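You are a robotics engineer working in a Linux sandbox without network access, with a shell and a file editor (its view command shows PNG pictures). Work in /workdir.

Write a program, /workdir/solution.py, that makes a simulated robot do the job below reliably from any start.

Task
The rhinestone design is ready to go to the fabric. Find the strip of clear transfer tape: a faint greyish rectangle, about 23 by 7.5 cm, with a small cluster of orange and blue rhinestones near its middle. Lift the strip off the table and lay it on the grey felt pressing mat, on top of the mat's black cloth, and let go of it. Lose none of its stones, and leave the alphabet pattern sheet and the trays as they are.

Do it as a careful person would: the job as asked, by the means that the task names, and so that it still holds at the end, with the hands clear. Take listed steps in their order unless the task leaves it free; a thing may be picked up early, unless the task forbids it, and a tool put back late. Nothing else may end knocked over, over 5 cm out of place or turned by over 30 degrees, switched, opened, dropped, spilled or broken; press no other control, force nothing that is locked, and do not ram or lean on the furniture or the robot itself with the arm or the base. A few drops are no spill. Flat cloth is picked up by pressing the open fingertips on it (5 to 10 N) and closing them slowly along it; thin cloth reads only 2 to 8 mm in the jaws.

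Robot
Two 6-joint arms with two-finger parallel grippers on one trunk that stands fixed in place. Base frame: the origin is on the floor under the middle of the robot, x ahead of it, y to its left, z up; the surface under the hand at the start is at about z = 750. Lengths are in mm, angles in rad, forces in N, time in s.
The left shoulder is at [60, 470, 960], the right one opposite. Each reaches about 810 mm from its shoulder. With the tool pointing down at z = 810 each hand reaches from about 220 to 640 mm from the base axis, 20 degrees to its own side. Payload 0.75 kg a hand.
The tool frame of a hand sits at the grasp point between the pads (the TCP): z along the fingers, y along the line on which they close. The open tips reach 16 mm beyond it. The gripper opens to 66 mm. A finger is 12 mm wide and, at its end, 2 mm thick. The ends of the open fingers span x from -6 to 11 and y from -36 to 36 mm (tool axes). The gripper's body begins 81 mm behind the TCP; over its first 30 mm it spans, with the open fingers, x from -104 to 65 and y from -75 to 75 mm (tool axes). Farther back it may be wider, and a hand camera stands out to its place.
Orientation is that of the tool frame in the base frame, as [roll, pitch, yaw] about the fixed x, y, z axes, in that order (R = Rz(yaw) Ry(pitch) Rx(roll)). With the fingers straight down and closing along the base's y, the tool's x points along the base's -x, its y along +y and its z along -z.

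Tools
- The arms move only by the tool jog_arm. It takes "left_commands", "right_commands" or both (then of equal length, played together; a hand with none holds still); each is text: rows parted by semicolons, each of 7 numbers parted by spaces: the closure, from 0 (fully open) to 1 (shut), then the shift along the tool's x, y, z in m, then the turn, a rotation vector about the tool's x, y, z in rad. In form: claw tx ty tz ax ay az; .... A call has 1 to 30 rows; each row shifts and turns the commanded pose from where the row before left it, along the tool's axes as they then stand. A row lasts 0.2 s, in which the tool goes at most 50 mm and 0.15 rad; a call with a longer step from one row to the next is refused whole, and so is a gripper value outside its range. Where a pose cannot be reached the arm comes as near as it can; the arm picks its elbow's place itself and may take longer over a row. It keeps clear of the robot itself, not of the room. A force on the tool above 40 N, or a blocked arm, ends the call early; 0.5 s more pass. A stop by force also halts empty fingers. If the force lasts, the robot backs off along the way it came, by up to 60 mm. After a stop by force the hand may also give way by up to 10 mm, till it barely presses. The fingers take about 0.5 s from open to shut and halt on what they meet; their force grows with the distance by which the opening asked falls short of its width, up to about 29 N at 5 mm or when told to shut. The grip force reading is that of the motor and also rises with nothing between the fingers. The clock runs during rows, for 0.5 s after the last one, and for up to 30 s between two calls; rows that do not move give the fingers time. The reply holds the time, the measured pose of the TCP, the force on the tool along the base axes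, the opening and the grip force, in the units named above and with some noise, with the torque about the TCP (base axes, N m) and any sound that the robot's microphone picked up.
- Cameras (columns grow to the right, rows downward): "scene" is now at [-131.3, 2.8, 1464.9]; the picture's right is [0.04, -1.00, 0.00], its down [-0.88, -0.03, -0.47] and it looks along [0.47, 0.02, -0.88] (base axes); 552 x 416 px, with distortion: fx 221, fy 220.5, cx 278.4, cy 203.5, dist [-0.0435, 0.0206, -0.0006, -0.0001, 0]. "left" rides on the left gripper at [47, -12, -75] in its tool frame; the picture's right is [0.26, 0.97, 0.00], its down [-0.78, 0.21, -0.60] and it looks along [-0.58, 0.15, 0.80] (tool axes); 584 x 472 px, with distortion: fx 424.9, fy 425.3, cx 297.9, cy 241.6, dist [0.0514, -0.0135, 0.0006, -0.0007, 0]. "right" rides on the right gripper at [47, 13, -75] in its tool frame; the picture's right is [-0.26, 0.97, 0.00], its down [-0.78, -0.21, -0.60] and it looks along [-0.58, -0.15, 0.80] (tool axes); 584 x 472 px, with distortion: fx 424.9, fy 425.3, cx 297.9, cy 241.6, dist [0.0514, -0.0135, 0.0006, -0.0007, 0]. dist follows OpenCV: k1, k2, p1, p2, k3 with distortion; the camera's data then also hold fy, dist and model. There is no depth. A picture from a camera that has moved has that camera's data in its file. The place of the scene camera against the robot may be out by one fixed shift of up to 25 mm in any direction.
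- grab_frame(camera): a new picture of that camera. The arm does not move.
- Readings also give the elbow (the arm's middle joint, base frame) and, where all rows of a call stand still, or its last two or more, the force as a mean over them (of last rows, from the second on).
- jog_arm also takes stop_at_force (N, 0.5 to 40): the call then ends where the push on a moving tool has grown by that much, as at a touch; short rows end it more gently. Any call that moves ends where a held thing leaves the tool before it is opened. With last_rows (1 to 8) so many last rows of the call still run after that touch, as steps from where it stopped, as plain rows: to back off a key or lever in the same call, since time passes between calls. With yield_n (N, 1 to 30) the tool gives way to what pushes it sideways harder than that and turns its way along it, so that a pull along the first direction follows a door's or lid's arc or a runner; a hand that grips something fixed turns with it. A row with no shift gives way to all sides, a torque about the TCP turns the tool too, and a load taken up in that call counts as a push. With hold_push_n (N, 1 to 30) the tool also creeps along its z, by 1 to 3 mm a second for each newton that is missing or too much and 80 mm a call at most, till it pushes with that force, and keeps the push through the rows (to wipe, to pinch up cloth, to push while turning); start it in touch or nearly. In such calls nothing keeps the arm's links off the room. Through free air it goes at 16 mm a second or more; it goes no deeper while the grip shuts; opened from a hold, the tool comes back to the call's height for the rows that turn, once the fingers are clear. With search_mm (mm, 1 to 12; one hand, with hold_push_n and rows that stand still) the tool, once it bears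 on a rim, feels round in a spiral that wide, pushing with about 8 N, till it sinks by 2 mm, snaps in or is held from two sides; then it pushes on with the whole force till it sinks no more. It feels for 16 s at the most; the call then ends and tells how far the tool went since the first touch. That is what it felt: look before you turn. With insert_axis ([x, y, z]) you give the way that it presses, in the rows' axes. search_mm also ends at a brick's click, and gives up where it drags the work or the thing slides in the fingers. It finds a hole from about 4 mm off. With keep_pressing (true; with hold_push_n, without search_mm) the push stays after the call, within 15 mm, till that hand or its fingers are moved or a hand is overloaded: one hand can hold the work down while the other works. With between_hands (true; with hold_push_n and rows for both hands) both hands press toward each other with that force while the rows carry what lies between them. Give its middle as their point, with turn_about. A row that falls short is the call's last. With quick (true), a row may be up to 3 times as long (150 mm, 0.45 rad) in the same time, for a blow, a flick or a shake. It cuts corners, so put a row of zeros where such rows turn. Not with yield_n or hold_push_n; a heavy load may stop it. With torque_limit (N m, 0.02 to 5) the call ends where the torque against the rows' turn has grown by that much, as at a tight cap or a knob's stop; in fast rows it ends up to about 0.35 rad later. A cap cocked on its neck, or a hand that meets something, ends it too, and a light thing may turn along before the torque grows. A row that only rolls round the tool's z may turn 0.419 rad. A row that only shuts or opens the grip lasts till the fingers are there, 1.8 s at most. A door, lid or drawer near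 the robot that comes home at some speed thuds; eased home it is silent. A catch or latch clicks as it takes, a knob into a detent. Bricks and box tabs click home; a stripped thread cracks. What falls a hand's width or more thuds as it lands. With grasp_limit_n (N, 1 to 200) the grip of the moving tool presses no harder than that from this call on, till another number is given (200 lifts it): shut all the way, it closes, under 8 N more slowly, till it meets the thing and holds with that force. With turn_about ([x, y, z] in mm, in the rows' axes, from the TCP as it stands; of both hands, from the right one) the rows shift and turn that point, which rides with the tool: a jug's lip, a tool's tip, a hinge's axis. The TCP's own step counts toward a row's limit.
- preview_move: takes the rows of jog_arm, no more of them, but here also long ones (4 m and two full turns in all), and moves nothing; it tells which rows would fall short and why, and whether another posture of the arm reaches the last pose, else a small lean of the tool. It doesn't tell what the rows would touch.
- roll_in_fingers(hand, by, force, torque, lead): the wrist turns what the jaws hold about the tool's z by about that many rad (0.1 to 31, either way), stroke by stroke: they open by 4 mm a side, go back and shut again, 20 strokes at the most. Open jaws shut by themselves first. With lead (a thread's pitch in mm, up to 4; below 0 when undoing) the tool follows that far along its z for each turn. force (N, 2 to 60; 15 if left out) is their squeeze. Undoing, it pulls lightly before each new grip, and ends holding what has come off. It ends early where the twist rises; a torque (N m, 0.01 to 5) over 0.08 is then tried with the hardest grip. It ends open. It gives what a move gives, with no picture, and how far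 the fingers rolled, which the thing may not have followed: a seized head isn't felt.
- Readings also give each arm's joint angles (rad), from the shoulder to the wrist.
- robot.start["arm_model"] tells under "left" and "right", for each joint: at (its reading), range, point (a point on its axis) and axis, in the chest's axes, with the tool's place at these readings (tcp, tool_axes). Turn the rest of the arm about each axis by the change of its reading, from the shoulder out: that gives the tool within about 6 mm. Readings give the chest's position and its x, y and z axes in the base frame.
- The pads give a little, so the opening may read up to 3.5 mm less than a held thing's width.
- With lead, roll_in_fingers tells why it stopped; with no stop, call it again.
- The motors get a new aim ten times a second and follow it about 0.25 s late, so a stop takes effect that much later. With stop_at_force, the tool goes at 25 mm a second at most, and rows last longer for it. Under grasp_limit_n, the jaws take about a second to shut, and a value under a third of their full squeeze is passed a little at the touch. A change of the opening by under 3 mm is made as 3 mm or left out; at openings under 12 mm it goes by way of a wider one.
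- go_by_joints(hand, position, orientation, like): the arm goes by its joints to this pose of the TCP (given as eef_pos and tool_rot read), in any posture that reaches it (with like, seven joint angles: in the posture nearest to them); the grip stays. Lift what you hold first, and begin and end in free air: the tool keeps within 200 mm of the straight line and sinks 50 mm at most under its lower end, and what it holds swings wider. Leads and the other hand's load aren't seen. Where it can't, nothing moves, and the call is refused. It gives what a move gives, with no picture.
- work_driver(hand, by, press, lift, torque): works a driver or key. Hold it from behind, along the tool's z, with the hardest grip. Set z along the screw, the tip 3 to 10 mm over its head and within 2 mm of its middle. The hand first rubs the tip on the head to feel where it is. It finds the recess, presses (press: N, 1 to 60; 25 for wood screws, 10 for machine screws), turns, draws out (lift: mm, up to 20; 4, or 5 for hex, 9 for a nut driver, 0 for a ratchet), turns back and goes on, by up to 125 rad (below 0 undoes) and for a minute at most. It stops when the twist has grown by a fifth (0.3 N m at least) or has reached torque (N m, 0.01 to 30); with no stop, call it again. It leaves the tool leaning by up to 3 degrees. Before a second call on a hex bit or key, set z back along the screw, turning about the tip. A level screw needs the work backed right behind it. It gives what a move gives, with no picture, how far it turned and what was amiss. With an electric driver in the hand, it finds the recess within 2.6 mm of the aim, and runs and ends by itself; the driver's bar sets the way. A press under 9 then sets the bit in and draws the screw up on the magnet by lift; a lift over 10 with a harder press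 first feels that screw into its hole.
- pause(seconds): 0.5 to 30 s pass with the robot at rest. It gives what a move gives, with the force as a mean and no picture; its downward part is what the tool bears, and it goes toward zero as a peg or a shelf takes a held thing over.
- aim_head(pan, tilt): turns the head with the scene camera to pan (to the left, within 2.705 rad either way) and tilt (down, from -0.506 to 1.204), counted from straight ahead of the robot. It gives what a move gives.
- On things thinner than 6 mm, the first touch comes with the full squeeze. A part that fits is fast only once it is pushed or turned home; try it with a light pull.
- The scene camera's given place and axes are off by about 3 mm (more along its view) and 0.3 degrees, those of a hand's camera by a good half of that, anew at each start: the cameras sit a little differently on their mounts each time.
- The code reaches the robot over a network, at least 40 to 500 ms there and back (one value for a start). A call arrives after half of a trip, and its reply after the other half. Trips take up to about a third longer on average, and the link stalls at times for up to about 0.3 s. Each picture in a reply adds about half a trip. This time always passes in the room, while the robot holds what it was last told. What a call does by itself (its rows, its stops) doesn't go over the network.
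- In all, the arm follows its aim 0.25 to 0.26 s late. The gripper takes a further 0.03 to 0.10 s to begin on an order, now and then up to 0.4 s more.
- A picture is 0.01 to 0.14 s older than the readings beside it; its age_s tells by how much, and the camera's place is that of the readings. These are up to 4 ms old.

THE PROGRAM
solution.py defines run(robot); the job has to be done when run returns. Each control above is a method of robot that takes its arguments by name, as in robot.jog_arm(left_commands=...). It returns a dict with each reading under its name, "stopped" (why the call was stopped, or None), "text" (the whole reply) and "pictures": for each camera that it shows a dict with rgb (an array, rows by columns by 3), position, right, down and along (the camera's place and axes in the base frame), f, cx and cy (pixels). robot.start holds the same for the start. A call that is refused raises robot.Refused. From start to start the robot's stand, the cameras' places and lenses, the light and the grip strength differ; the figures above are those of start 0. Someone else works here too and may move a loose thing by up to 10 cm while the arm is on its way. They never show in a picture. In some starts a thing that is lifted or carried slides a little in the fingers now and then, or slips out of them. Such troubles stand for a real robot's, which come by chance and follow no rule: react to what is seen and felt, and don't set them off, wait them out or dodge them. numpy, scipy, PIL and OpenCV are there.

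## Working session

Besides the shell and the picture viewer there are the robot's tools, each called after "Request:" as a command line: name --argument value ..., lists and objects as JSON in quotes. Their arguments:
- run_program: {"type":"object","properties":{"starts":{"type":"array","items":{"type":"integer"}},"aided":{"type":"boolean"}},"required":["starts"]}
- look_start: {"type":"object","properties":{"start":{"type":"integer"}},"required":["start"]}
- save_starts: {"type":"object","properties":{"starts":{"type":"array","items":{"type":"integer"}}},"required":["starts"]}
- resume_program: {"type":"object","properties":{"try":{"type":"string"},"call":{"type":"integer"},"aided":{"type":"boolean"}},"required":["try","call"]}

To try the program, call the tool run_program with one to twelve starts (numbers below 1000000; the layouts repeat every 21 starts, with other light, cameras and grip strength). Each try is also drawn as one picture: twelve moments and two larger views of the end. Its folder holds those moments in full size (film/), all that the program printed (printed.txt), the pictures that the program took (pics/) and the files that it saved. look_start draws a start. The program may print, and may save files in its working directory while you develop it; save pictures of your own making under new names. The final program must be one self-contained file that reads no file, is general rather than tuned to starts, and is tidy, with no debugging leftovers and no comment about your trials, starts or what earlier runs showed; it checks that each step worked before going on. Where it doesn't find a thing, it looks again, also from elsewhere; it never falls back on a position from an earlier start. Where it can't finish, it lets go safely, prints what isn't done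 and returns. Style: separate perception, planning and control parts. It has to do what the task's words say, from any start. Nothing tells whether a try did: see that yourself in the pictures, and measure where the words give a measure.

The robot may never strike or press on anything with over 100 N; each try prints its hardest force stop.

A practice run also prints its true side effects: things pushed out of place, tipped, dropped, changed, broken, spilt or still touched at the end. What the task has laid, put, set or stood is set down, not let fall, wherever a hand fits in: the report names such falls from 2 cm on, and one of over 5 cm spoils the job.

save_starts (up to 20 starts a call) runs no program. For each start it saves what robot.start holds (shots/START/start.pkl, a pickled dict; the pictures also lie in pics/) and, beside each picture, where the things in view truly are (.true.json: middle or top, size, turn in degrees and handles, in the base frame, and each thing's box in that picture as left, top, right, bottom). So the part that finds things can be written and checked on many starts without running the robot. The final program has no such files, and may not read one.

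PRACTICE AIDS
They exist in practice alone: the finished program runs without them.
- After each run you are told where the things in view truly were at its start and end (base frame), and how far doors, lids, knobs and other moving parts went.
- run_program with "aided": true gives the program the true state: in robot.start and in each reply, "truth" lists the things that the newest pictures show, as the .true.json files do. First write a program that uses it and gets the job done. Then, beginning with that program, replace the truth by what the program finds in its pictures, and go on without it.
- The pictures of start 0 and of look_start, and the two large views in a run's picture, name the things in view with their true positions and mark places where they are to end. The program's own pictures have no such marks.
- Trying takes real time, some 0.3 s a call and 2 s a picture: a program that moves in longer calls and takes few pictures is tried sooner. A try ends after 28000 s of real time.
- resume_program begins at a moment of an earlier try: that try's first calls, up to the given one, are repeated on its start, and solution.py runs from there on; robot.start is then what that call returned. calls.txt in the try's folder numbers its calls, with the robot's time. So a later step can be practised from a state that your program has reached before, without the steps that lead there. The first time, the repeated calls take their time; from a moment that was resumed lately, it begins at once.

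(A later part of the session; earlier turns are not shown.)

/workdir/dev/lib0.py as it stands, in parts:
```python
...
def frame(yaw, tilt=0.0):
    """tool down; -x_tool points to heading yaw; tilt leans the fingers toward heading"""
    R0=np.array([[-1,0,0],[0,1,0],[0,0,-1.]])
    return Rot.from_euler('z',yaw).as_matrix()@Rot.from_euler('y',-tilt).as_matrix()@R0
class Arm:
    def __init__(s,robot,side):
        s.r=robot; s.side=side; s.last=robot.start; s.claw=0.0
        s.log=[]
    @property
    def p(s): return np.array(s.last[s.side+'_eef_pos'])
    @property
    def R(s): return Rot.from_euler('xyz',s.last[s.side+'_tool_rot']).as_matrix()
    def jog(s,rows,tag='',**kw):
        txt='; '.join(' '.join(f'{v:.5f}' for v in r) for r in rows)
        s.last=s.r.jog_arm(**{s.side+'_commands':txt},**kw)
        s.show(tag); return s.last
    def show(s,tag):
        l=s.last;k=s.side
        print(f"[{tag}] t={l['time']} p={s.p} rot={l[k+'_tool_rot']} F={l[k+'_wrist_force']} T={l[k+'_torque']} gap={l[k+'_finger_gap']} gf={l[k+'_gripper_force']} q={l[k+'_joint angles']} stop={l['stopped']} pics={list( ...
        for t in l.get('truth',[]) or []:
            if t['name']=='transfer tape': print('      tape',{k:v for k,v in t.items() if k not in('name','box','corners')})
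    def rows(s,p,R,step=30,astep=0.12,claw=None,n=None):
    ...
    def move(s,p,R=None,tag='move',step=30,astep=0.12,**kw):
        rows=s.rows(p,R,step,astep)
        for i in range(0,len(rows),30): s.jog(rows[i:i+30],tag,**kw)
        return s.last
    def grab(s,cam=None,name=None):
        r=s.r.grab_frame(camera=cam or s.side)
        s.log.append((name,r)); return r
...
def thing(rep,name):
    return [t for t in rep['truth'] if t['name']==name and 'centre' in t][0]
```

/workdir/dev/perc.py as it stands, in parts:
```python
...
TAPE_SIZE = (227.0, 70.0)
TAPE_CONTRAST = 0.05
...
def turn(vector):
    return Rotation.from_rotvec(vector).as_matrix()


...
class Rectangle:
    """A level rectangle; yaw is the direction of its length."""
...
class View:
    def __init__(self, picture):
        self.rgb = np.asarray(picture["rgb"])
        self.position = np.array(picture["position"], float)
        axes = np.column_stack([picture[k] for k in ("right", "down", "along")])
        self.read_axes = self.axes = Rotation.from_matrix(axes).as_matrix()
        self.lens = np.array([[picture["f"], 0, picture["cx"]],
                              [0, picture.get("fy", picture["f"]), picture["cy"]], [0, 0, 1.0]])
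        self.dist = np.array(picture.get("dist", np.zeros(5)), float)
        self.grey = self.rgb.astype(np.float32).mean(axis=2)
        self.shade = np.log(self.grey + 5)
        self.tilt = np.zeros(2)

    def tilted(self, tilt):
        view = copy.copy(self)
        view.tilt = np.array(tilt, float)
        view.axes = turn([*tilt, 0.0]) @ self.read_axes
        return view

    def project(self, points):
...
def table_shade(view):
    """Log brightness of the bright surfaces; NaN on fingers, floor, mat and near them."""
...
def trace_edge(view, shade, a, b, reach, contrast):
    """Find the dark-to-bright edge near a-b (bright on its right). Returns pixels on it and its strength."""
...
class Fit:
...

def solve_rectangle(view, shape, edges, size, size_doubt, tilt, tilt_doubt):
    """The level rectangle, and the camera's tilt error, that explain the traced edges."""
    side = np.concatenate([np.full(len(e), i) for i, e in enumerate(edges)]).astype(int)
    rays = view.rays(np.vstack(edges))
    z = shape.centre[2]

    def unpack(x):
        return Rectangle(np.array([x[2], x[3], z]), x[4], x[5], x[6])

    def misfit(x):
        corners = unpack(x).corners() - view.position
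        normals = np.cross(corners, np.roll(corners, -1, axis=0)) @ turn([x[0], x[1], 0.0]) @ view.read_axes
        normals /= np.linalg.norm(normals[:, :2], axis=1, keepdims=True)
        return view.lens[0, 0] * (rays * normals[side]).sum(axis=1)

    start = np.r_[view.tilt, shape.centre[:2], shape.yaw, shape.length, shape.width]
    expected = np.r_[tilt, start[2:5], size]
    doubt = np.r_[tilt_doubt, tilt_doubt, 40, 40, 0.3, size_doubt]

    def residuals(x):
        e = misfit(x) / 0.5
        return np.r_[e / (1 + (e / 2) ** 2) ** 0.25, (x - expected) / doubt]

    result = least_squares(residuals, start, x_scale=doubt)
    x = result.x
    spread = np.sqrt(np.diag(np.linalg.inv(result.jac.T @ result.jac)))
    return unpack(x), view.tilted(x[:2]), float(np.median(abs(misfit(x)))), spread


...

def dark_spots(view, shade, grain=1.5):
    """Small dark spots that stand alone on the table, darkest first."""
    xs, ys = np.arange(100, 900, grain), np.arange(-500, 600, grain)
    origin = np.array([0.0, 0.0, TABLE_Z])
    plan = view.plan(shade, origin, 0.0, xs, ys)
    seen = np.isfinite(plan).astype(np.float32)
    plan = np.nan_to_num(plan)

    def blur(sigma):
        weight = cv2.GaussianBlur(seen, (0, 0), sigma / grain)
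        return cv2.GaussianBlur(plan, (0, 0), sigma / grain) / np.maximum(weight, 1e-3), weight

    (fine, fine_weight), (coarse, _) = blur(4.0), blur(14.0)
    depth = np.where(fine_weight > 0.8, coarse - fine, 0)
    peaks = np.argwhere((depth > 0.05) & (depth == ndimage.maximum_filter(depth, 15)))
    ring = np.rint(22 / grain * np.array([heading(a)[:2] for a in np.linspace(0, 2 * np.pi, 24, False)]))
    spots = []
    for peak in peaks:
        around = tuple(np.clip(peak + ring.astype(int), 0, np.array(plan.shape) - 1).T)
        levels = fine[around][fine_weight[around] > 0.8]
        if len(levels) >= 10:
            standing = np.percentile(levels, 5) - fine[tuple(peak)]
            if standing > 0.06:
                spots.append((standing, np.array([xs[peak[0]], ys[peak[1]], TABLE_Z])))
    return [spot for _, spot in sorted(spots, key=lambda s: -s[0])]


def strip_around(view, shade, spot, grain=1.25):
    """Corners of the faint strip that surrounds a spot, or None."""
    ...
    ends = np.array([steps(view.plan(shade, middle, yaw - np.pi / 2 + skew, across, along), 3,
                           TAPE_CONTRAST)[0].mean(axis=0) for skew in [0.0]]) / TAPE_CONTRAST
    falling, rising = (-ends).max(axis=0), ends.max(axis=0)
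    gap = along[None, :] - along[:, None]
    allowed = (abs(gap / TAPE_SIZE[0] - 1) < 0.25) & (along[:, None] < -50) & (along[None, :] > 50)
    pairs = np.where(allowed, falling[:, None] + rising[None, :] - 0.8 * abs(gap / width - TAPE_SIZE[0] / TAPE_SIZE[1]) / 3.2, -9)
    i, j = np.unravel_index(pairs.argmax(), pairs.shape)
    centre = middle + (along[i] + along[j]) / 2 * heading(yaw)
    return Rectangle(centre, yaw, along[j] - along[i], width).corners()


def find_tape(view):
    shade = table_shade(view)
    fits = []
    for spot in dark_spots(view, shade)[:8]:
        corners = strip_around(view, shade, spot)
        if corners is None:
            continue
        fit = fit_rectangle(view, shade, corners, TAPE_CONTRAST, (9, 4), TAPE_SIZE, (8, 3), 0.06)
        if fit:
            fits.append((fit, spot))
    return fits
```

View /workdir/v.png

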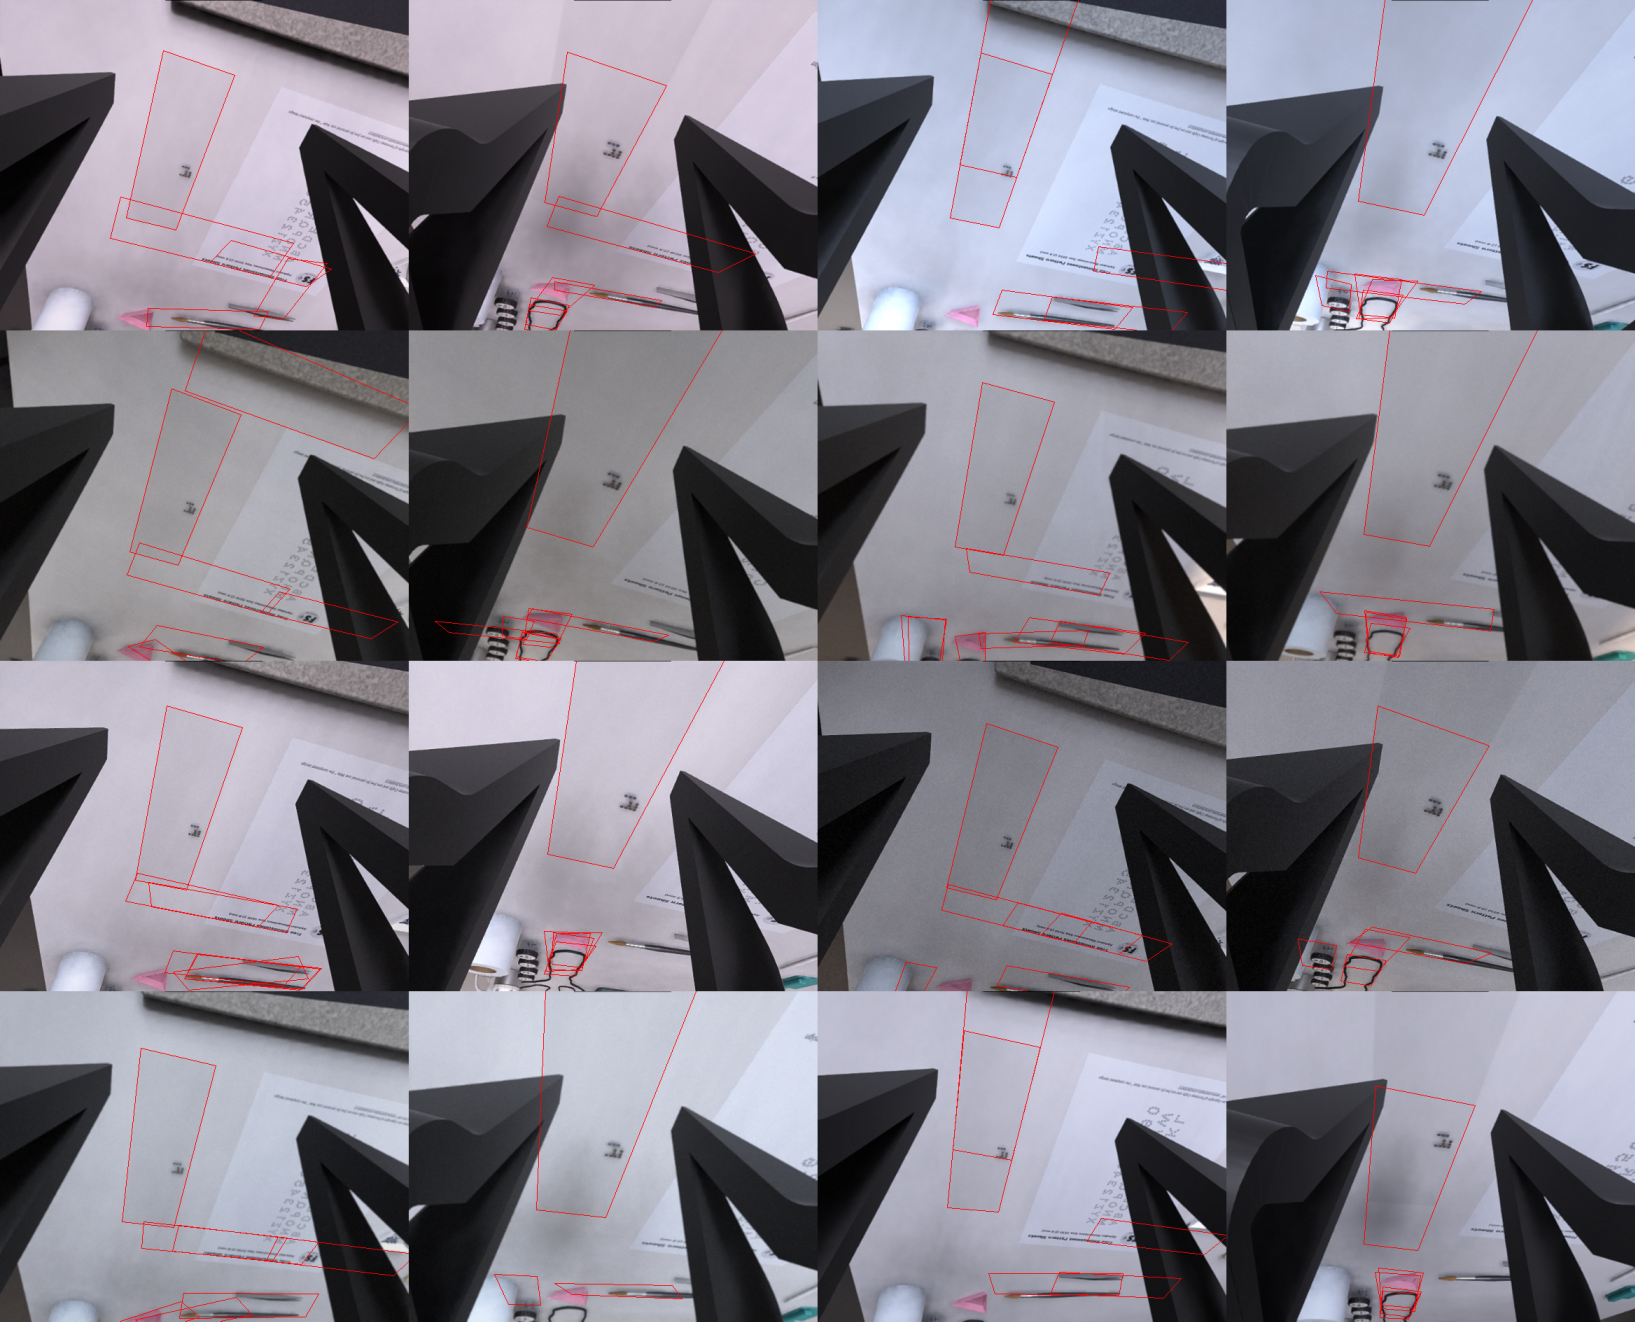

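```bash
cd /workdir; python3 - <<'E'
import re
s=open('dev/perc.py').read()
s=s.replace('''    def __init__(self, picture):
        self.rgb = np.asarray(picture["rgb"])
        self.position = np.array(picture["position"], float)
''','''    def __init__(self, picture, pivot=None):
        self.rgb = np.asarray(picture["rgb"])
        self.read_position = self.position = np.array(picture["position"], float)
        self.pivot = self.position if pivot is None else np.array(pivot, float)
''')
s=s.replace('''        self.tilt = np.zeros(2)

    def tilted(self, tilt):
        view = copy.copy(self)
        view.tilt = np.array(tilt, float)
        view.axes = turn([*tilt, 0.0]) @ self.read_axes
        return view
''','''        self.skew = np.zeros(3)

    def skewed(self, skew):
        view = copy.copy(self)
        view.skew = np.array(skew, float)
        rotation = turn(view.skew)
        view.axes = rotation @ self.read_axes
        view.position = self.pivot + rotation @ (self.read_position - self.pivot)
        return view
''')
a=s.index('def solve_rectangle'); b=s.index('def dark_spots')
s=s[:a]+'''def solve_rectangle(view, guess, edges, expected, doubt):
    """The level rectangle and the camera's skew that explain the traced edges."""
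    side = np.concatenate([np.full(len(e), i) for i, e in enumerate(edges)]).astype(int)
    rays = view.rays(np.vstack(edges))

    def unpack(x):
        return Rectangle(np.array([x[3], x[4], guess.centre[2]]), *x[5:]), view.skewed(x[:3])

    def misfit(x):
        shape, camera = unpack(x)
        corners = shape.corners() - camera.position
        normals = np.cross(corners, np.roll(corners, -1, axis=0)) @ camera.axes
        normals /= np.linalg.norm(normals[:, :2], axis=1, keepdims=True)
        return view.lens[0, 0] * (rays * normals[side]).sum(axis=1)

    def residuals(x):
        e = misfit(x) / 0.3
        return np.r_[e / (1 + (e / 2) ** 2) ** 0.3, (x - expected) / doubt]

    start = np.r_[view.skew, guess.centre[:2], guess.yaw, guess.length, guess.width]
    x = least_squares(residuals, start, x_scale=doubt).x
    return *unpack(x), float(np.median(abs(misfit(x))))


def fit_rectangle(view, shade, shape, contrast, reaches, skew_doubt, size_doubt, size=None, yaw_doubt=0.3, yaw=None):
    expected = np.r_[view.skew, shape.centre[:2], shape.yaw if yaw is None else yaw, size or (shape.length, shape.width)]
    doubt = np.r_[skew_doubt, 40, 40, yaw_doubt, size_doubt]
    for reach in reaches:
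        corners = shape.corners()
        traced = [trace_edge(view, shade, corners[i], corners[(i + 1) % 4], reach, contrast) for i in range(4)]
        edges, support = [t[0] for t in traced], np.array([t[1] for t in traced])
        if sum(len(e) > 0 for e in edges) < 2:
            return None
        shape, view, scatter = solve_rectangle(view, shape, edges, expected, doubt)
    return Fit(shape, view, support, scatter)


'''+s[b:]
s=s.replace("along[j] - along[i], width).corners()","along[j] - along[i], width)")
a=s.index('def find_tape')
s=s[:a]+'''def find_tape(view, skew_doubt=(0.06, 0.06, 0.001)):
    shade = table_shade(view)
    fits = []
    for spot in dark_spots(view, shade)[:10]:
        guess = strip_around(view, shade, spot)
        fit = guess and fit_rectangle(view, shade, guess, TAPE_CONTRAST, (9, 4), skew_doubt, (8, 3), TAPE_SIZE)
        if fit:
            fits.append((fit, spot))
    return max(fits, key=lambda f: f[0].support.sum(), default=None)
'''
open('dev/perc.py','w').write(s)
s=open('dev/lib0.py').read()
s=s.replace('''        print(f"[{tag}]''','''        print(f"[{tag}]''').replace("print(f\"[{tag}]","dbg(f\"[{tag}]").replace("print('      tape'","dbg('      tape'")
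s=s.replace("class Arm:","def dbg(*a): print(*a,file=open('dbg.txt','a'))\nclass Arm:")
open('dev/lib0.py','w').write(s)
E
cat > dev/e6.py <<'E'
VAR={0:(0,45,22,0.25),1:(0,30,15,0.25),3:(0,20,12,0.25),4:(45,35,28,0.3),2:(90,30,25,0),5:(90,20,18,0),8:(90,42,30,0),6:(0,30,30,0.25)}
def run(robot):
    import os
    ang,gap,back,tilt=VAR[int(os.getcwd().split('start')[-1])]
    A=Arm(robot,'left')
    t=thing(robot.start,'transfer tape'); c=np.array(t['centre']); oc=np.array(t['own_corners'])
    u=oc[1]-oc[0]; u/=np.linalg.norm(u)   # toward left end
    head=np.arctan2(-u[1],-u[0])
    def tp(tag):
        t=thing(A.last,'transfer tape') if any(x['name']=='transfer tape' for x in A.last['truth']) else None
        if t:
            o=np.array(t['own_corners'])
            print(tag,'gap',A.last['left_finger_gap'],A.last['left_gripper_force'],'top',t['top_z'],'open',t['lies_open'],'cz',o[:,2],'L %.0f %.0f W %.0f'%(np.linalg.norm(o[0]-o[1]),np.linalg.norm(o[2]-o[3]),np.linalg.norm(o[1]-o[2])),'shift',np.array(t['centre'])-c)
    B=Arm(robot,'right')
    B.move([300,-330,1000],frame(0.3),'park',step=45); A.last=B.last
    A.move(c+u*150+[0,0,190],frame(head),'over',step=45)
    v=View(A.grab()['pictures']['left'],A.p)
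    fit,spot=find_tape(v)
    sk=fit.view.skew.copy(); sk[2]=(np.radians(133.2)-fit.shape.yaw+np.pi/2)%np.pi-np.pi/2
    fit,spot=find_tape(v.skewed(sk))
    E=turn(fit.view.skew); print('var',ang,gap,back,'skew',np.degrees(fit.view.skew),'err',fit.shape.centre-c)
    R=E.T@frame(head+np.radians(ang),tilt)
    tip=fit.shape.centre+u*(fit.shape.length/2-back)
    g=tip-frame(head+np.radians(ang),tilt)[:,2]*16
    A.claw=1-gap/66
    A.move(g+[0,0,90],R,'h',step=25)
    A.move(g+[0,0,45],R,'h',step=15)
    A.move(g+[0,0,22],R,'h',step=8)
    A.move(g+[0,0,10],R,'h',step=5)
    A.grab()
    ax=[float(v) for v in A.R.T@[0,0,-1]]
    A.jog([[A.claw,0,0,0,0,0,0]]*10,'press',hold_push_n=6,insert_axis=ax); tp('press')
    A.grab()
    n=int(gap/4.5)
    A.jog([[k,0,0,0,0,0,0] for k in np.linspace(A.claw,0.92,n+1)[1:]]+[[1,0,0,0,0,0,0]],'close',hold_push_n=6,insert_axis=ax); tp('close')
    A.claw=1; z=A.p[2]
    A.grab()
    A.move(A.p+[0,0,90],None,'lift',step=20); tp('lift'); A.grab()
    A.move([*A.p[:2],z+14],None,'down',step=20)
    A.claw=0.3
    A.jog([[0.7,0,0,0,0,0,0],[0.3,0,0,0,0,0,0]],'open')
    A.move(A.p+[0,0,50],None,'up',step=25); tp('released'); A.grab()
E
cat dev/lib0.py dev/perc.py dev/e6.py > solution.py
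```

```text
(no output)
```

Request:
run_program --starts '[0,1,3,4,2,5,8,6]' --aided true

```text
start 0: the program ran to its end; ended at 24 s after 18 calls; force stops 0; side effects: none; picture: runs/009_start0/film.png
truly, at the start (base frame, mm): transfer tape middle [515.0, -38.0, 750.0], its own corners [[617.0, -96.0, 750.0], [463.0, 68.0, 750.0], [413.0, 21.0, 750.0], [568.0, -143.0, 750.0]], 100% lying open; pressing mat top [407.0, 230.0, 762.0], turned -135.0 degrees; black patch middle [405.0, 228.0, 762.0], its own corners [[420.0, 379.0, 762.0], [260.0, 187.0, 762.0], [390.0, 78.0, 762.0], [551.0, 270.0, 762.0]], 100% lying open; pressing mat middle [407.0, 230.0, 756.0], turned -135.0 degrees; pattern sheet middle [672.0, 64.0, 750.0], its own corners [[849.0, 25.0, 750.0], [649.0, 244.0, 750.0], [494.0, 102.0, 750.0], [694.0, -117.0, 750.0]], 100% lying open; tray of orange stones middle [608.0, 481.0, 755.0], turned 135.0 degrees; tray of green stones middle [714.0, 375.0, 755.0], turned 135.0 degrees
truly, at the end (base frame, mm): transfer tape middle [521.0, -30.0, 754.0], its own corners [[625.0, -82.0, 750.0], [464.0, 60.0, 754.0], [425.0, 31.0, 750.0], [578.0, -132.0, 750.0]], 95% lying open; pressing mat top [407.0, 230.0, 762.0], turned -135.0 degrees; black patch middle [405.0, 228.0, 762.0], its own corners [[420.0, 379.0, 762.0], [260.0, 187.0, 762.0], [390.0, 78.0, 762.0], [551.0, 270.0, 762.0]], 100% lying open; pressing mat middle [407.0, 230.0, 756.0], turned -135.0 degrees; pattern sheet middle [672.0, 64.0, 750.0], its own corners [[849.0, 25.0, 750.0], [649.0, 244.0, 750.0], [494.0, 102.0, 750.0], [694.0, -117.0, 750.0]], 100% lying open; tweezer leg middle [849.0, -74.0, 754.0], turned to -0.0 degrees (shut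 0.0, open 4.0); tweezers middle [857.0, -72.0, 754.0], turned 135.0 degrees; roll of transfer tape middle [686.0, -354.0, 784.0], turned 135.0 degrees; tray of purple stones middle [820.0, 269.0, 755.0], turned 135.0 degrees
truly, parts that move: tweezer leg turns from 0 (shut) to 4 (open) degrees: -0 at the start, -0 to -0 on the way, -0 at the end
var 0 45 22 skew [-1.3  2.5  3.2] err [ 1.3 -2.2  0. ]
press gap 44.9 0.1 top 750.0 open 1.0 cz [750. 750. 750. 750.] L 226 226 W 69 shift [ 3. -2.  0.]
close gap 1.5 28.9 top 773.0 open 0.85 cz [750. 750. 750. 750.] L 216 223 W 27 shift [6. 6. 5.]
lift gap 1.5 28.9 top 818.0 open 0.77 cz [750. 794. 789. 750.] L 200 212 W 24 shift [-10.  20.  28.]
released gap 46.4 0.1 top 770.0 open 0.95 cz [750. 754. 750. 750.] L 215 224 W 49 shift [6. 8. 4.]

start 1: the program ran to its end; ended at 27 s after 18 calls; force stops 0; side effects: none; picture: runs/009_start1/film.png
truly, at the start (base frame, mm): transfer tape middle [480.0, -73.0, 750.0], its own corners [[582.0, -132.0, 750.0], [427.0, 33.0, 750.0], [378.0, -14.0, 750.0], [532.0, -179.0, 750.0]], 100% lying open; pressing mat top [371.0, 194.0, 762.0], turned -135.0 degrees; black patch middle [370.0, 193.0, 762.0], its own corners [[385.0, 343.0, 762.0], [224.0, 152.0, 762.0], [355.0, 43.0, 762.0], [515.0, 234.0, 762.0]], 100% lying open; pressing mat middle [371.0, 194.0, 756.0], turned -135.0 degrees; pattern sheet middle [636.0, 28.0, 750.0], its own corners [[814.0, -11.0, 750.0], [614.0, 209.0, 750.0], [459.0, 67.0, 750.0], [659.0, -152.0, 750.0]], 100% lying open; roll of transfer tape middle [651.0, -389.0, 784.0], turned 135.0 degrees; pink sorting tray middle [738.0, -317.0, 755.0], turned -130.0 degrees
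truly, at the end (base frame, mm): transfer tape middle [468.0, -85.0, 754.0], its own corners [[558.0, -160.0, 750.0], [427.0, 22.0, 751.0], [386.0, -5.0, 754.0], [500.0, -197.0, 750.0]], 98% lying open; pressing mat top [371.0, 194.0, 762.0], turned -135.0 degrees; black patch middle [370.0, 193.0, 762.0], its own corners [[385.0, 343.0, 762.0], [224.0, 152.0, 762.0], [355.0, 43.0, 762.0], [515.0, 234.0, 762.0]], 100% lying open; pressing mat middle [371.0, 194.0, 756.0], turned -135.0 degrees; pattern sheet middle [636.0, 28.0, 750.0], its own corners [[814.0, -11.0, 750.0], [614.0, 209.0, 750.0], [459.0, 67.0, 750.0], [659.0, -152.0, 750.0]], 100% lying open; tray of blue stones middle [784.0, 121.0, 755.0], turned 135.0 degrees; roll of transfer tape middle [651.0, -389.0, 784.0], turned 135.0 degrees; tweezer leg middle [813.0, -110.0, 754.0], turned to -0.0 degrees (shut 0.0, open 4.0); tweezers middle [822.0, -108.0, 754.0], turned 135.0 degrees; tray of green stones middle [678.0, 340.0, 755.0], turned 135.0 degrees; tray of purple stones middle [784.0, 234.0, 755.0], turned 135.0 degrees
truly, parts that move: tweezer leg turns from 0 (shut) to 4 (open) degrees: -0 at the start, -0 to -0 on the way, -0 at the end
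var 0 30 15 skew [-1.1  0.2  1.3] err [1.6 2.  0. ]
press gap 30.0 0.0 top 750.0 open 1.0 cz [750. 750. 750. 750.] L 226 226 W 69 shift [ 2. -4.  0.]
close gap 1.5 27.7 top 768.0 open 0.93 cz [750. 753. 758. 750.] L 223 223 W 40 shift [-1. -6.  5.]
lift gap 1.5 27.9 top 816.0 open 0.85 cz [750. 786. 788. 750.] L 206 210 W 30 shift [-23.   4.  28.]
released gap 46.6 0.1 top 768.0 open 0.98 cz [750. 751. 754. 750.] L 224 223 W 49 shift [-12. -12.   4.]

start 3: the program ran to its end; ended at 23 s after 18 calls; force stops 0; side effects: none; picture: runs/009_start3/film.png
truly, at the start (base frame, mm): transfer tape middle [515.0, -38.0, 750.0], its own corners [[617.0, -96.0, 750.0], [463.0, 68.0, 750.0], [413.0, 21.0, 750.0], [568.0, -143.0, 750.0]], 100% lying open; pressing mat top [407.0, 230.0, 762.0], turned -135.0 degrees; black patch middle [405.0, 228.0, 762.0], its own corners [[420.0, 379.0, 762.0], [260.0, 187.0, 762.0], [390.0, 78.0, 762.0], [551.0, 270.0, 762.0]], 100% lying open; pressing mat middle [407.0, 230.0, 756.0], turned -135.0 degrees; tray of orange stones middle [608.0, 481.0, 755.0], turned 135.0 degrees; tray of green stones middle [714.0, 375.0, 755.0], turned 135.0 degrees; pattern sheet middle [672.0, 64.0, 750.0], its own corners [[849.0, 25.0, 750.0], [649.0, 244.0, 750.0], [494.0, 102.0, 750.0], [694.0, -117.0, 750.0]], 100% lying open; tray of purple stones middle [820.0, 269.0, 755.0], turned 135.0 degrees
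truly, at the end (base frame, mm): transfer tape middle [501.0, -42.0, 753.0], its own corners [[593.0, -116.0, 750.0], [459.0, 65.0, 750.0], [414.0, 35.0, 750.0], [536.0, -154.0, 750.0]], 100% lying open; pressing mat top [407.0, 230.0, 762.0], turned -135.0 degrees; black patch middle [405.0, 228.0, 762.0], its own corners [[420.0, 379.0, 762.0], [260.0, 187.0, 762.0], [390.0, 78.0, 762.0], [551.0, 270.0, 762.0]], 100% lying open; pressing mat middle [407.0, 230.0, 756.0], turned -135.0 degrees; pattern sheet middle [672.0, 64.0, 750.0], its own corners [[849.0, 25.0, 750.0], [649.0, 244.0, 750.0], [494.0, 102.0, 750.0], [694.0, -117.0, 750.0]], 100% lying open; tray of blue stones middle [820.0, 156.0, 755.0], turned 135.0 degrees; tweezer leg middle [849.0, -74.0, 754.0], turned to -0.0 degrees (shut 0.0, open 4.0); tweezers middle [857.0, -72.0, 754.0], turned 135.0 degrees; roll of transfer tape middle [686.0, -354.0, 784.0], turned 135.0 degrees
truly, parts that move: tweezer leg turns from 0 (shut) to 4 (open) degrees: -0 at the start, -0 to -0 on the way, -0 at the end
var 0 20 12 skew [-1.  -1.1  0.7] err [3.5 0.2 0. ]
press gap 20.4 0.1 top 750.0 open 1.0 cz [750. 750. 750. 750.] L 226 226 W 69 shift [ 3. -3.  0.]
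close gap 1.5 27.0 top 765.0 open 0.98 cz [750. 750. 750. 750.] L 225 223 W 50 shift [-3. -6.  4.]
lift gap 1.5 26.8 top 816.0 open 0.89 cz [750. 789. 790. 750.] L 209 210 W 38 shift [-23.   7.  26.]
released gap 46.2 0.0 top 766.0 open 1.0 cz [750. 750. 750. 750.] L 225 225 W 54 shift [-14.  -4.   3.]

start 4: the program ran to its end; ended at 23 s after 18 calls; force stops 0; side effects: none; picture: runs/009_start4/film.png
truly, at the start (base frame, mm): transfer tape middle [480.0, -73.0, 750.0], its own corners [[582.0, -132.0, 750.0], [427.0, 33.0, 750.0], [378.0, -14.0, 750.0], [532.0, -179.0, 750.0]], 100% lying open; pressing mat top [371.0, 194.0, 762.0], turned -135.0 degrees; black patch middle [370.0, 193.0, 762.0], its own corners [[385.0, 343.0, 762.0], [224.0, 152.0, 762.0], [355.0, 43.0, 762.0], [515.0, 234.0, 762.0]], 100% lying open; pressing mat middle [371.0, 194.0, 756.0], turned -135.0 degrees; tray of orange stones middle [572.0, 446.0, 755.0], turned 135.0 degrees; pattern sheet middle [636.0, 28.0, 750.0], its own corners [[814.0, -11.0, 750.0], [614.0, 209.0, 750.0], [459.0, 67.0, 750.0], [659.0, -152.0, 750.0]], 100% lying open; tray of green stones middle [678.0, 340.0, 755.0], turned 135.0 degrees
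truly, at the end (base frame, mm): transfer tape middle [484.0, -69.0, 756.0], its own corners [[590.0, -117.0, 750.0], [413.0, 12.0, 750.0], [379.0, -19.0, 770.0], [545.0, -168.0, 750.0]], 96% lying open; pressing mat top [371.0, 194.0, 762.0], turned -135.0 degrees; black patch middle [370.0, 193.0, 762.0], its own corners [[385.0, 343.0, 762.0], [224.0, 152.0, 762.0], [355.0, 43.0, 762.0], [515.0, 234.0, 762.0]], 100% lying open; pressing mat middle [371.0, 194.0, 756.0], turned -135.0 degrees; pattern sheet middle [636.0, 28.0, 750.0], its own corners [[814.0, -11.0, 750.0], [614.0, 209.0, 750.0], [459.0, 67.0, 750.0], [659.0, -152.0, 750.0]], 100% lying open; tray of blue stones middle [784.0, 121.0, 755.0], turned 135.0 degrees; roll of transfer tape middle [651.0, -389.0, 784.0], turned 135.0 degrees; tweezer leg middle [813.0, -110.0, 754.0], turned to -0.0 degrees (shut 0.0, open 4.0); tweezers middle [822.0, -108.0, 754.0], turned 135.0 degrees; tray of green stones middle [678.0, 340.0, 755.0], turned 135.0 degrees
truly, parts that move: tweezer leg turns from 0 (shut) to 4 (open) degrees: -0 at the start, -0 to -0 on the way, -0 at the end
var 45 35 28 skew [-1.7 -1.2  1.2] err [-0.6  4.3  0. ]
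press gap 35.0 0.5 top 750.0 open 1.0 cz [750. 750. 750. 750.] L 226 226 W 69 shift [ 2. -4.  0.]
close gap 1.4 32.8 top 766.0 open 0.92 cz [752. 750. 755. 750.] L 218 223 W 42 shift [-3. -3.  2.]
lift gap 1.4 32.9 top 817.0 open 0.78 cz [753. 786. 808. 750.] L 201 216 W 48 shift [-3. 20. 24.]
released gap 46.6 0.1 top 778.0 open 0.96 cz [750. 750. 770. 750.] L 219 224 W 50 shift [4. 4. 6.]

start 2: the program ran to its end; ended at 24 s after 18 calls; force stops 0; side effects: none; picture: runs/009_start2/film.png
truly, at the start (base frame, mm): transfer tape middle [445.0, -38.0, 750.0], its own corners [[547.0, -96.0, 750.0], [392.0, 68.0, 750.0], [342.0, 21.0, 750.0], [497.0, -143.0, 750.0]], 100% lying open; pressing mat top [336.0, 230.0, 762.0], turned -135.0 degrees; black patch middle [334.0, 228.0, 762.0], its own corners [[350.0, 379.0, 762.0], [189.0, 187.0, 762.0], [319.0, 78.0, 762.0], [480.0, 270.0, 762.0]], 100% lying open; pressing mat middle [336.0, 230.0, 756.0], turned -135.0 degrees; tray of orange stones middle [537.0, 481.0, 755.0], turned 135.0 degrees; pattern sheet middle [601.0, 64.0, 750.0], its own corners [[779.0, 25.0, 750.0], [578.0, 244.0, 750.0], [423.0, 102.0, 750.0], [624.0, -117.0, 750.0]], 100% lying open; tray of green stones middle [643.0, 375.0, 755.0], turned 135.0 degrees
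truly, at the end (base frame, mm): transfer tape middle [441.0, -33.0, 751.0], its own corners [[544.0, -89.0, 750.0], [384.0, 62.0, 756.0], [347.0, 28.0, 753.0], [495.0, -137.0, 750.0]], 98% lying open; pressing mat top [336.0, 230.0, 762.0], turned -135.0 degrees; rhinestone middle [455.0, -25.0, 751.0], turned -155.0 degrees; rhinestone middle [458.0, -23.0, 751.0], turned 18.0 degrees; rhinestone middle [460.0, -20.0, 751.0], turned -25.0 degrees; rhinestone middle [463.0, -25.0, 751.0], turned -135.0 degrees; rhinestone middle [467.0, -22.0, 751.0], turned -47.0 degrees; rhinestone middle [469.0, -24.0, 751.0], turned -21.0 degrees; black patch middle [334.0, 228.0, 762.0], its own corners [[350.0, 379.0, 762.0], [189.0, 187.0, 762.0], [319.0, 78.0, 762.0], [480.0, 270.0, 762.0]], 100% lying open; pressing mat middle [336.0, 230.0, 756.0], turned -135.0 degrees; pattern sheet middle [601.0, 64.0, 750.0], its own corners [[779.0, 25.0, 750.0], [578.0, 244.0, 750.0], [423.0, 102.0, 750.0], [624.0, -117.0, 750.0]], 100% lying open; roll of transfer tape middle [615.0, -354.0, 784.0], turned 135.0 degrees; tray of blue stones middle [749.0, 156.0, 755.0], turned 135.0 degrees; tweezer leg middle [778.0, -74.0, 754.0], turned to -0.0 degrees (shut 0.0, open 4.0); tweezers middle [786.0, -72.0, 754.0], turned 135.0 degrees; pot lid middle [658.0, -420.0, 772.0], turned 135.0 degrees
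truly, parts that move: tweezer leg turns from 0 (shut) to 4 (open) degrees: -0 at the start, -0 to -0 on the way, -0 at the end
var 90 30 25 skew [-2.2  3.6  4.4] err [ 2.7 -1.9  0. ]
press gap 29.8 0.0 top 750.0 open 1.0 cz [750. 750. 750. 750.] L 226 226 W 69 shift [ 1. -2.  0.]
close gap 1.5 24.8 top 763.0 open 0.94 cz [750. 751. 751. 750.] L 212 216 W 45 shift [-3.  4.  1.]
lift gap 1.5 24.9 top 818.0 open 0.85 cz [750. 806. 804. 750.] L 201 205 W 46 shift [-17.  22.  21.]
released gap 46.5 0.0 top 763.0 open 0.98 cz [750. 756. 753. 750.] L 220 222 W 50 shift [-4.  5.  1.]

start 5: the program ran to its end; ended at 25 s after 18 calls; force stops 0; side effects: none; picture: runs/009_start5/film.png
truly, at the start (base frame, mm): transfer tape middle [445.0, -38.0, 750.0], its own corners [[547.0, -96.0, 750.0], [392.0, 68.0, 750.0], [342.0, 21.0, 750.0], [497.0, -143.0, 750.0]], 100% lying open; pressing mat top [336.0, 230.0, 762.0], turned -135.0 degrees; black patch middle [334.0, 228.0, 762.0], its own corners [[350.0, 379.0, 762.0], [189.0, 187.0, 762.0], [319.0, 78.0, 762.0], [480.0, 270.0, 762.0]], 100% lying open; pressing mat middle [336.0, 230.0, 756.0], turned -135.0 degrees; tray of orange stones middle [537.0, 481.0, 755.0], turned 135.0 degrees; tray of green stones middle [643.0, 375.0, 755.0], turned 135.0 degrees; pattern sheet middle [601.0, 64.0, 750.0], its own corners [[779.0, 25.0, 750.0], [578.0, 244.0, 750.0], [423.0, 102.0, 750.0], [624.0, -117.0, 750.0]], 100% lying open; tray of purple stones middle [749.0, 269.0, 755.0], turned 135.0 degrees; tray of blue stones middle [749.0, 156.0, 755.0], turned 135.0 degrees
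truly, at the end (base frame, mm): transfer tape middle [441.0, -31.0, 751.0], its own corners [[544.0, -88.0, 750.0], [385.0, 70.0, 750.0], [342.0, 30.0, 750.0], [495.0, -136.0, 750.0]], 100% lying open; pressing mat top [336.0, 230.0, 762.0], turned -135.0 degrees; black patch middle [334.0, 228.0, 762.0], its own corners [[350.0, 379.0, 762.0], [189.0, 187.0, 762.0], [319.0, 78.0, 762.0], [480.0, 270.0, 762.0]], 100% lying open; pressing mat middle [336.0, 230.0, 756.0], turned -135.0 degrees; pattern sheet middle [601.0, 64.0, 750.0], its own corners [[779.0, 25.0, 750.0], [578.0, 244.0, 750.0], [423.0, 102.0, 750.0], [624.0, -117.0, 750.0]], 100% lying open; roll of transfer tape middle [615.0, -354.0, 784.0], turned 135.0 degrees; tray of blue stones middle [749.0, 156.0, 755.0], turned 135.0 degrees; tweezer leg middle [778.0, -74.0, 754.0], turned to -0.0 degrees (shut 0.0, open 4.0); pot lid middle [658.0, -420.0, 772.0], turned 135.0 degrees; tweezers middle [786.0, -72.0, 754.0], turned 135.0 degrees; red stone pot middle [658.0, -420.0, 761.0], turned 135.0 degrees; tray of purple stones middle [749.0, 269.0, 755.0], turned 135.0 degrees
truly, parts that move: tweezer leg turns from 0 (shut) to 4 (open) degrees: -0 at the start, -0 to -0 on the way, -0 at the end
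var 90 20 18 skew [-1.9  1.4  3.8] err [ 1.5 -0.8  0. ]
press gap 20.0 0.0 top 750.0 open 1.0 cz [750. 750. 750. 750.] L 226 226 W 67 shift [ 1. -1.  0.]
close gap 1.2 33.1 top 756.0 open 1.0 cz [750. 750. 750. 750.] L 224 224 W 56 shift [0. 2. 0.]
lift gap 1.2 33.3 top 813.0 open 0.92 cz [750. 806. 807. 750.] L 214 215 W 57 shift [-14.  20.  19.]
released gap 46.2 0.1 top 759.0 open 1.0 cz [750. 750. 750. 750.] L 224 226 W 59 shift [-4.  7.  1.]

start 8: the program ran to its end; ended at 30 s after 18 calls; force stops 0; side effects: none; picture: runs/009_start8/film.png
truly, at the start (base frame, mm): transfer tape middle [445.0, -38.0, 750.0], its own corners [[547.0, -96.0, 750.0], [392.0, 68.0, 750.0], [342.0, 21.0, 750.0], [497.0, -143.0, 750.0]], 100% lying open; pressing mat top [336.0, 230.0, 762.0], turned -135.0 degrees; black patch middle [334.0, 228.0, 762.0], its own corners [[350.0, 379.0, 762.0], [189.0, 187.0, 762.0], [319.0, 78.0, 762.0], [480.0, 270.0, 762.0]], 100% lying open; pressing mat middle [336.0, 230.0, 756.0], turned -135.0 degrees; tray of orange stones middle [537.0, 481.0, 755.0], turned 135.0 degrees; tray of green stones middle [643.0, 375.0, 755.0], turned 135.0 degrees; pattern sheet middle [601.0, 64.0, 750.0], its own corners [[779.0, 25.0, 750.0], [578.0, 244.0, 750.0], [423.0, 102.0, 750.0], [624.0, -117.0, 750.0]], 100% lying open; tray of purple stones middle [749.0, 269.0, 755.0], turned 135.0 degrees
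truly, at the end (base frame, mm): transfer tape middle [442.0, -33.0, 751.0], its own corners [[544.0, -90.0, 750.0], [385.0, 63.0, 751.0], [349.0, 26.0, 750.0], [495.0, -137.0, 750.0]], 97% lying open; pressing mat top [336.0, 230.0, 762.0], turned -135.0 degrees; rhinestone middle [456.0, -25.0, 751.0], turned -155.0 degrees; rhinestone middle [458.0, -22.0, 751.0], turned 18.0 degrees; rhinestone middle [461.0, -20.0, 751.0], turned -25.0 degrees; rhinestone middle [464.0, -25.0, 751.0], turned -135.0 degrees; rhinestone middle [468.0, -22.0, 751.0], turned -47.0 degrees; black patch middle [334.0, 228.0, 762.0], its own corners [[350.0, 379.0, 762.0], [189.0, 187.0, 762.0], [319.0, 78.0, 762.0], [480.0, 270.0, 762.0]], 100% lying open; pressing mat middle [336.0, 230.0, 756.0], turned -135.0 degrees; pattern sheet middle [601.0, 64.0, 750.0], its own corners [[779.0, 25.0, 750.0], [578.0, 244.0, 750.0], [423.0, 102.0, 750.0], [624.0, -117.0, 750.0]], 100% lying open; roll of transfer tape middle [615.0, -354.0, 784.0], turned 135.0 degrees; tray of blue stones middle [749.0, 156.0, 755.0], turned 135.0 degrees; tweezer leg middle [778.0, -74.0, 754.0], turned to -0.0 degrees (shut 0.0, open 4.0); tweezers middle [786.0, -72.0, 754.0], turned 135.0 degrees; pot lid middle [658.0, -420.0, 772.0], turned 135.0 degrees; red stone pot middle [658.0, -420.0, 761.0], turned 135.0 degrees
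truly, parts that move: tweezer leg turns from 0 (shut) to 4 (open) degrees: -0 at the start, -0 to -0 on the way, -0 at the end
var 90 42 30 skew [ 0.1 -0.2  0.1] err [ 0.5 -0.7  0. ]
press gap 42.2 0.5 top 750.0 open 1.0 cz [750. 750. 750. 750.] L 226 226 W 68 shift [ 1. -1.  0.]
close gap 1.8 3.0 top 760.0 open 0.96 cz [750. 753. 750. 750.] L 219 216 W 45 shift [ 2. -1.  1.]
lift gap 1.8 2.9 top 815.0 open 0.89 cz [750. 804. 799. 750.] L 207 203 W 51 shift [-12.  18.  19.]
released gap 45.8 0.1 top 764.0 open 0.97 cz [750. 751. 750. 750.] L 221 219 W 52 shift [-3.  5.  1.]

start 6: the program ran to its end; ended at 23 s after 18 calls; force stops 0; side effects: none; picture: runs/009_start6/film.png
truly, at the start (base frame, mm): transfer tape middle [515.0, -38.0, 750.0], its own corners [[617.0, -96.0, 750.0], [463.0, 68.0, 750.0], [413.0, 21.0, 750.0], [568.0, -143.0, 750.0]], 100% lying open; pressing mat top [407.0, 230.0, 762.0], turned -135.0 degrees; black patch middle [405.0, 228.0, 762.0], its own corners [[420.0, 379.0, 762.0], [260.0, 187.0, 762.0], [390.0, 78.0, 762.0], [551.0, 270.0, 762.0]], 100% lying open; pressing mat middle [407.0, 230.0, 756.0], turned -135.0 degrees; tray of orange stones middle [608.0, 481.0, 755.0], turned 135.0 degrees; pattern sheet middle [672.0, 64.0, 750.0], its own corners [[849.0, 25.0, 750.0], [649.0, 244.0, 750.0], [494.0, 102.0, 750.0], [694.0, -117.0, 750.0]], 100% lying open; tray of green stones middle [714.0, 375.0, 755.0], turned 135.0 degrees
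truly, at the end (base frame, mm): transfer tape middle [490.0, -43.0, 754.0], its own corners [[577.0, -122.0, 750.0], [453.0, 66.0, 751.0], [411.0, 41.0, 751.0], [518.0, -157.0, 750.0]], 97% lying open; pressing mat top [407.0, 230.0, 762.0], turned -135.0 degrees; rhinestone middle [506.0, -39.0, 752.0], turned -168.0 degrees; rhinestone middle [509.0, -37.0, 752.0], turned 5.0 degrees; rhinestone middle [511.0, -35.0, 752.0], turned -38.0 degrees; rhinestone middle [520.0, -41.0, 751.0], turned -35.0 degrees; rhinestone middle [515.0, -47.0, 751.0], turned -22.0 degrees; rhinestone middle [521.0, -44.0, 751.0], turned -48.0 degrees; black patch middle [405.0, 228.0, 762.0], its own corners [[420.0, 379.0, 762.0], [260.0, 187.0, 762.0], [390.0, 78.0, 762.0], [551.0, 270.0, 762.0]], 100% lying open; pressing mat middle [407.0, 230.0, 756.0], turned -135.0 degrees; pattern sheet middle [672.0, 64.0, 750.0], its own corners [[849.0, 25.0, 750.0], [649.0, 244.0, 750.0], [494.0, 102.0, 750.0], [694.0, -117.0, 750.0]], 100% lying open; tray of blue stones middle [820.0, 156.0, 755.0], turned 135.0 degrees; tweezer leg middle [849.0, -74.0, 754.0], turned to -0.0 degrees (shut 0.0, open 4.0); tweezers middle [857.0, -72.0, 754.0], turned 135.0 degrees; tray of green stones middle [714.0, 375.0, 755.0], turned 135.0 degrees; roll of transfer tape middle [686.0, -354.0, 784.0], turned 135.0 degrees
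truly, parts that move: tweezer leg turns from 0 (shut) to 4 (open) degrees: -0 at the start, -0 to -0 on the way, -0 at the end
var 0 30 30 skew [ 3.8 -1.7 -0.6] err [-3.4 -1.3  0. ]
press gap 30.1 0.1 top 750.0 open 1.0 cz [750. 750. 750. 750.] L 226 226 W 69 shift [ 2. -2.  0.]
close gap 1.4 25.6 top 763.0 open 0.96 cz [750. 750. 753. 750.] L 225 224 W 44 shift [-9. -9.  2.]
lift gap 1.4 26.3 top 809.0 open 0.86 cz [750. 793. 786. 750.] L 210 210 W 41 shift [-29.   3.  24.]
released gap 46.6 0.1 top 766.0 open 0.97 cz [750. 751. 751. 750.] L 225 225 W 49 shift [-25.  -5.   4.]
```

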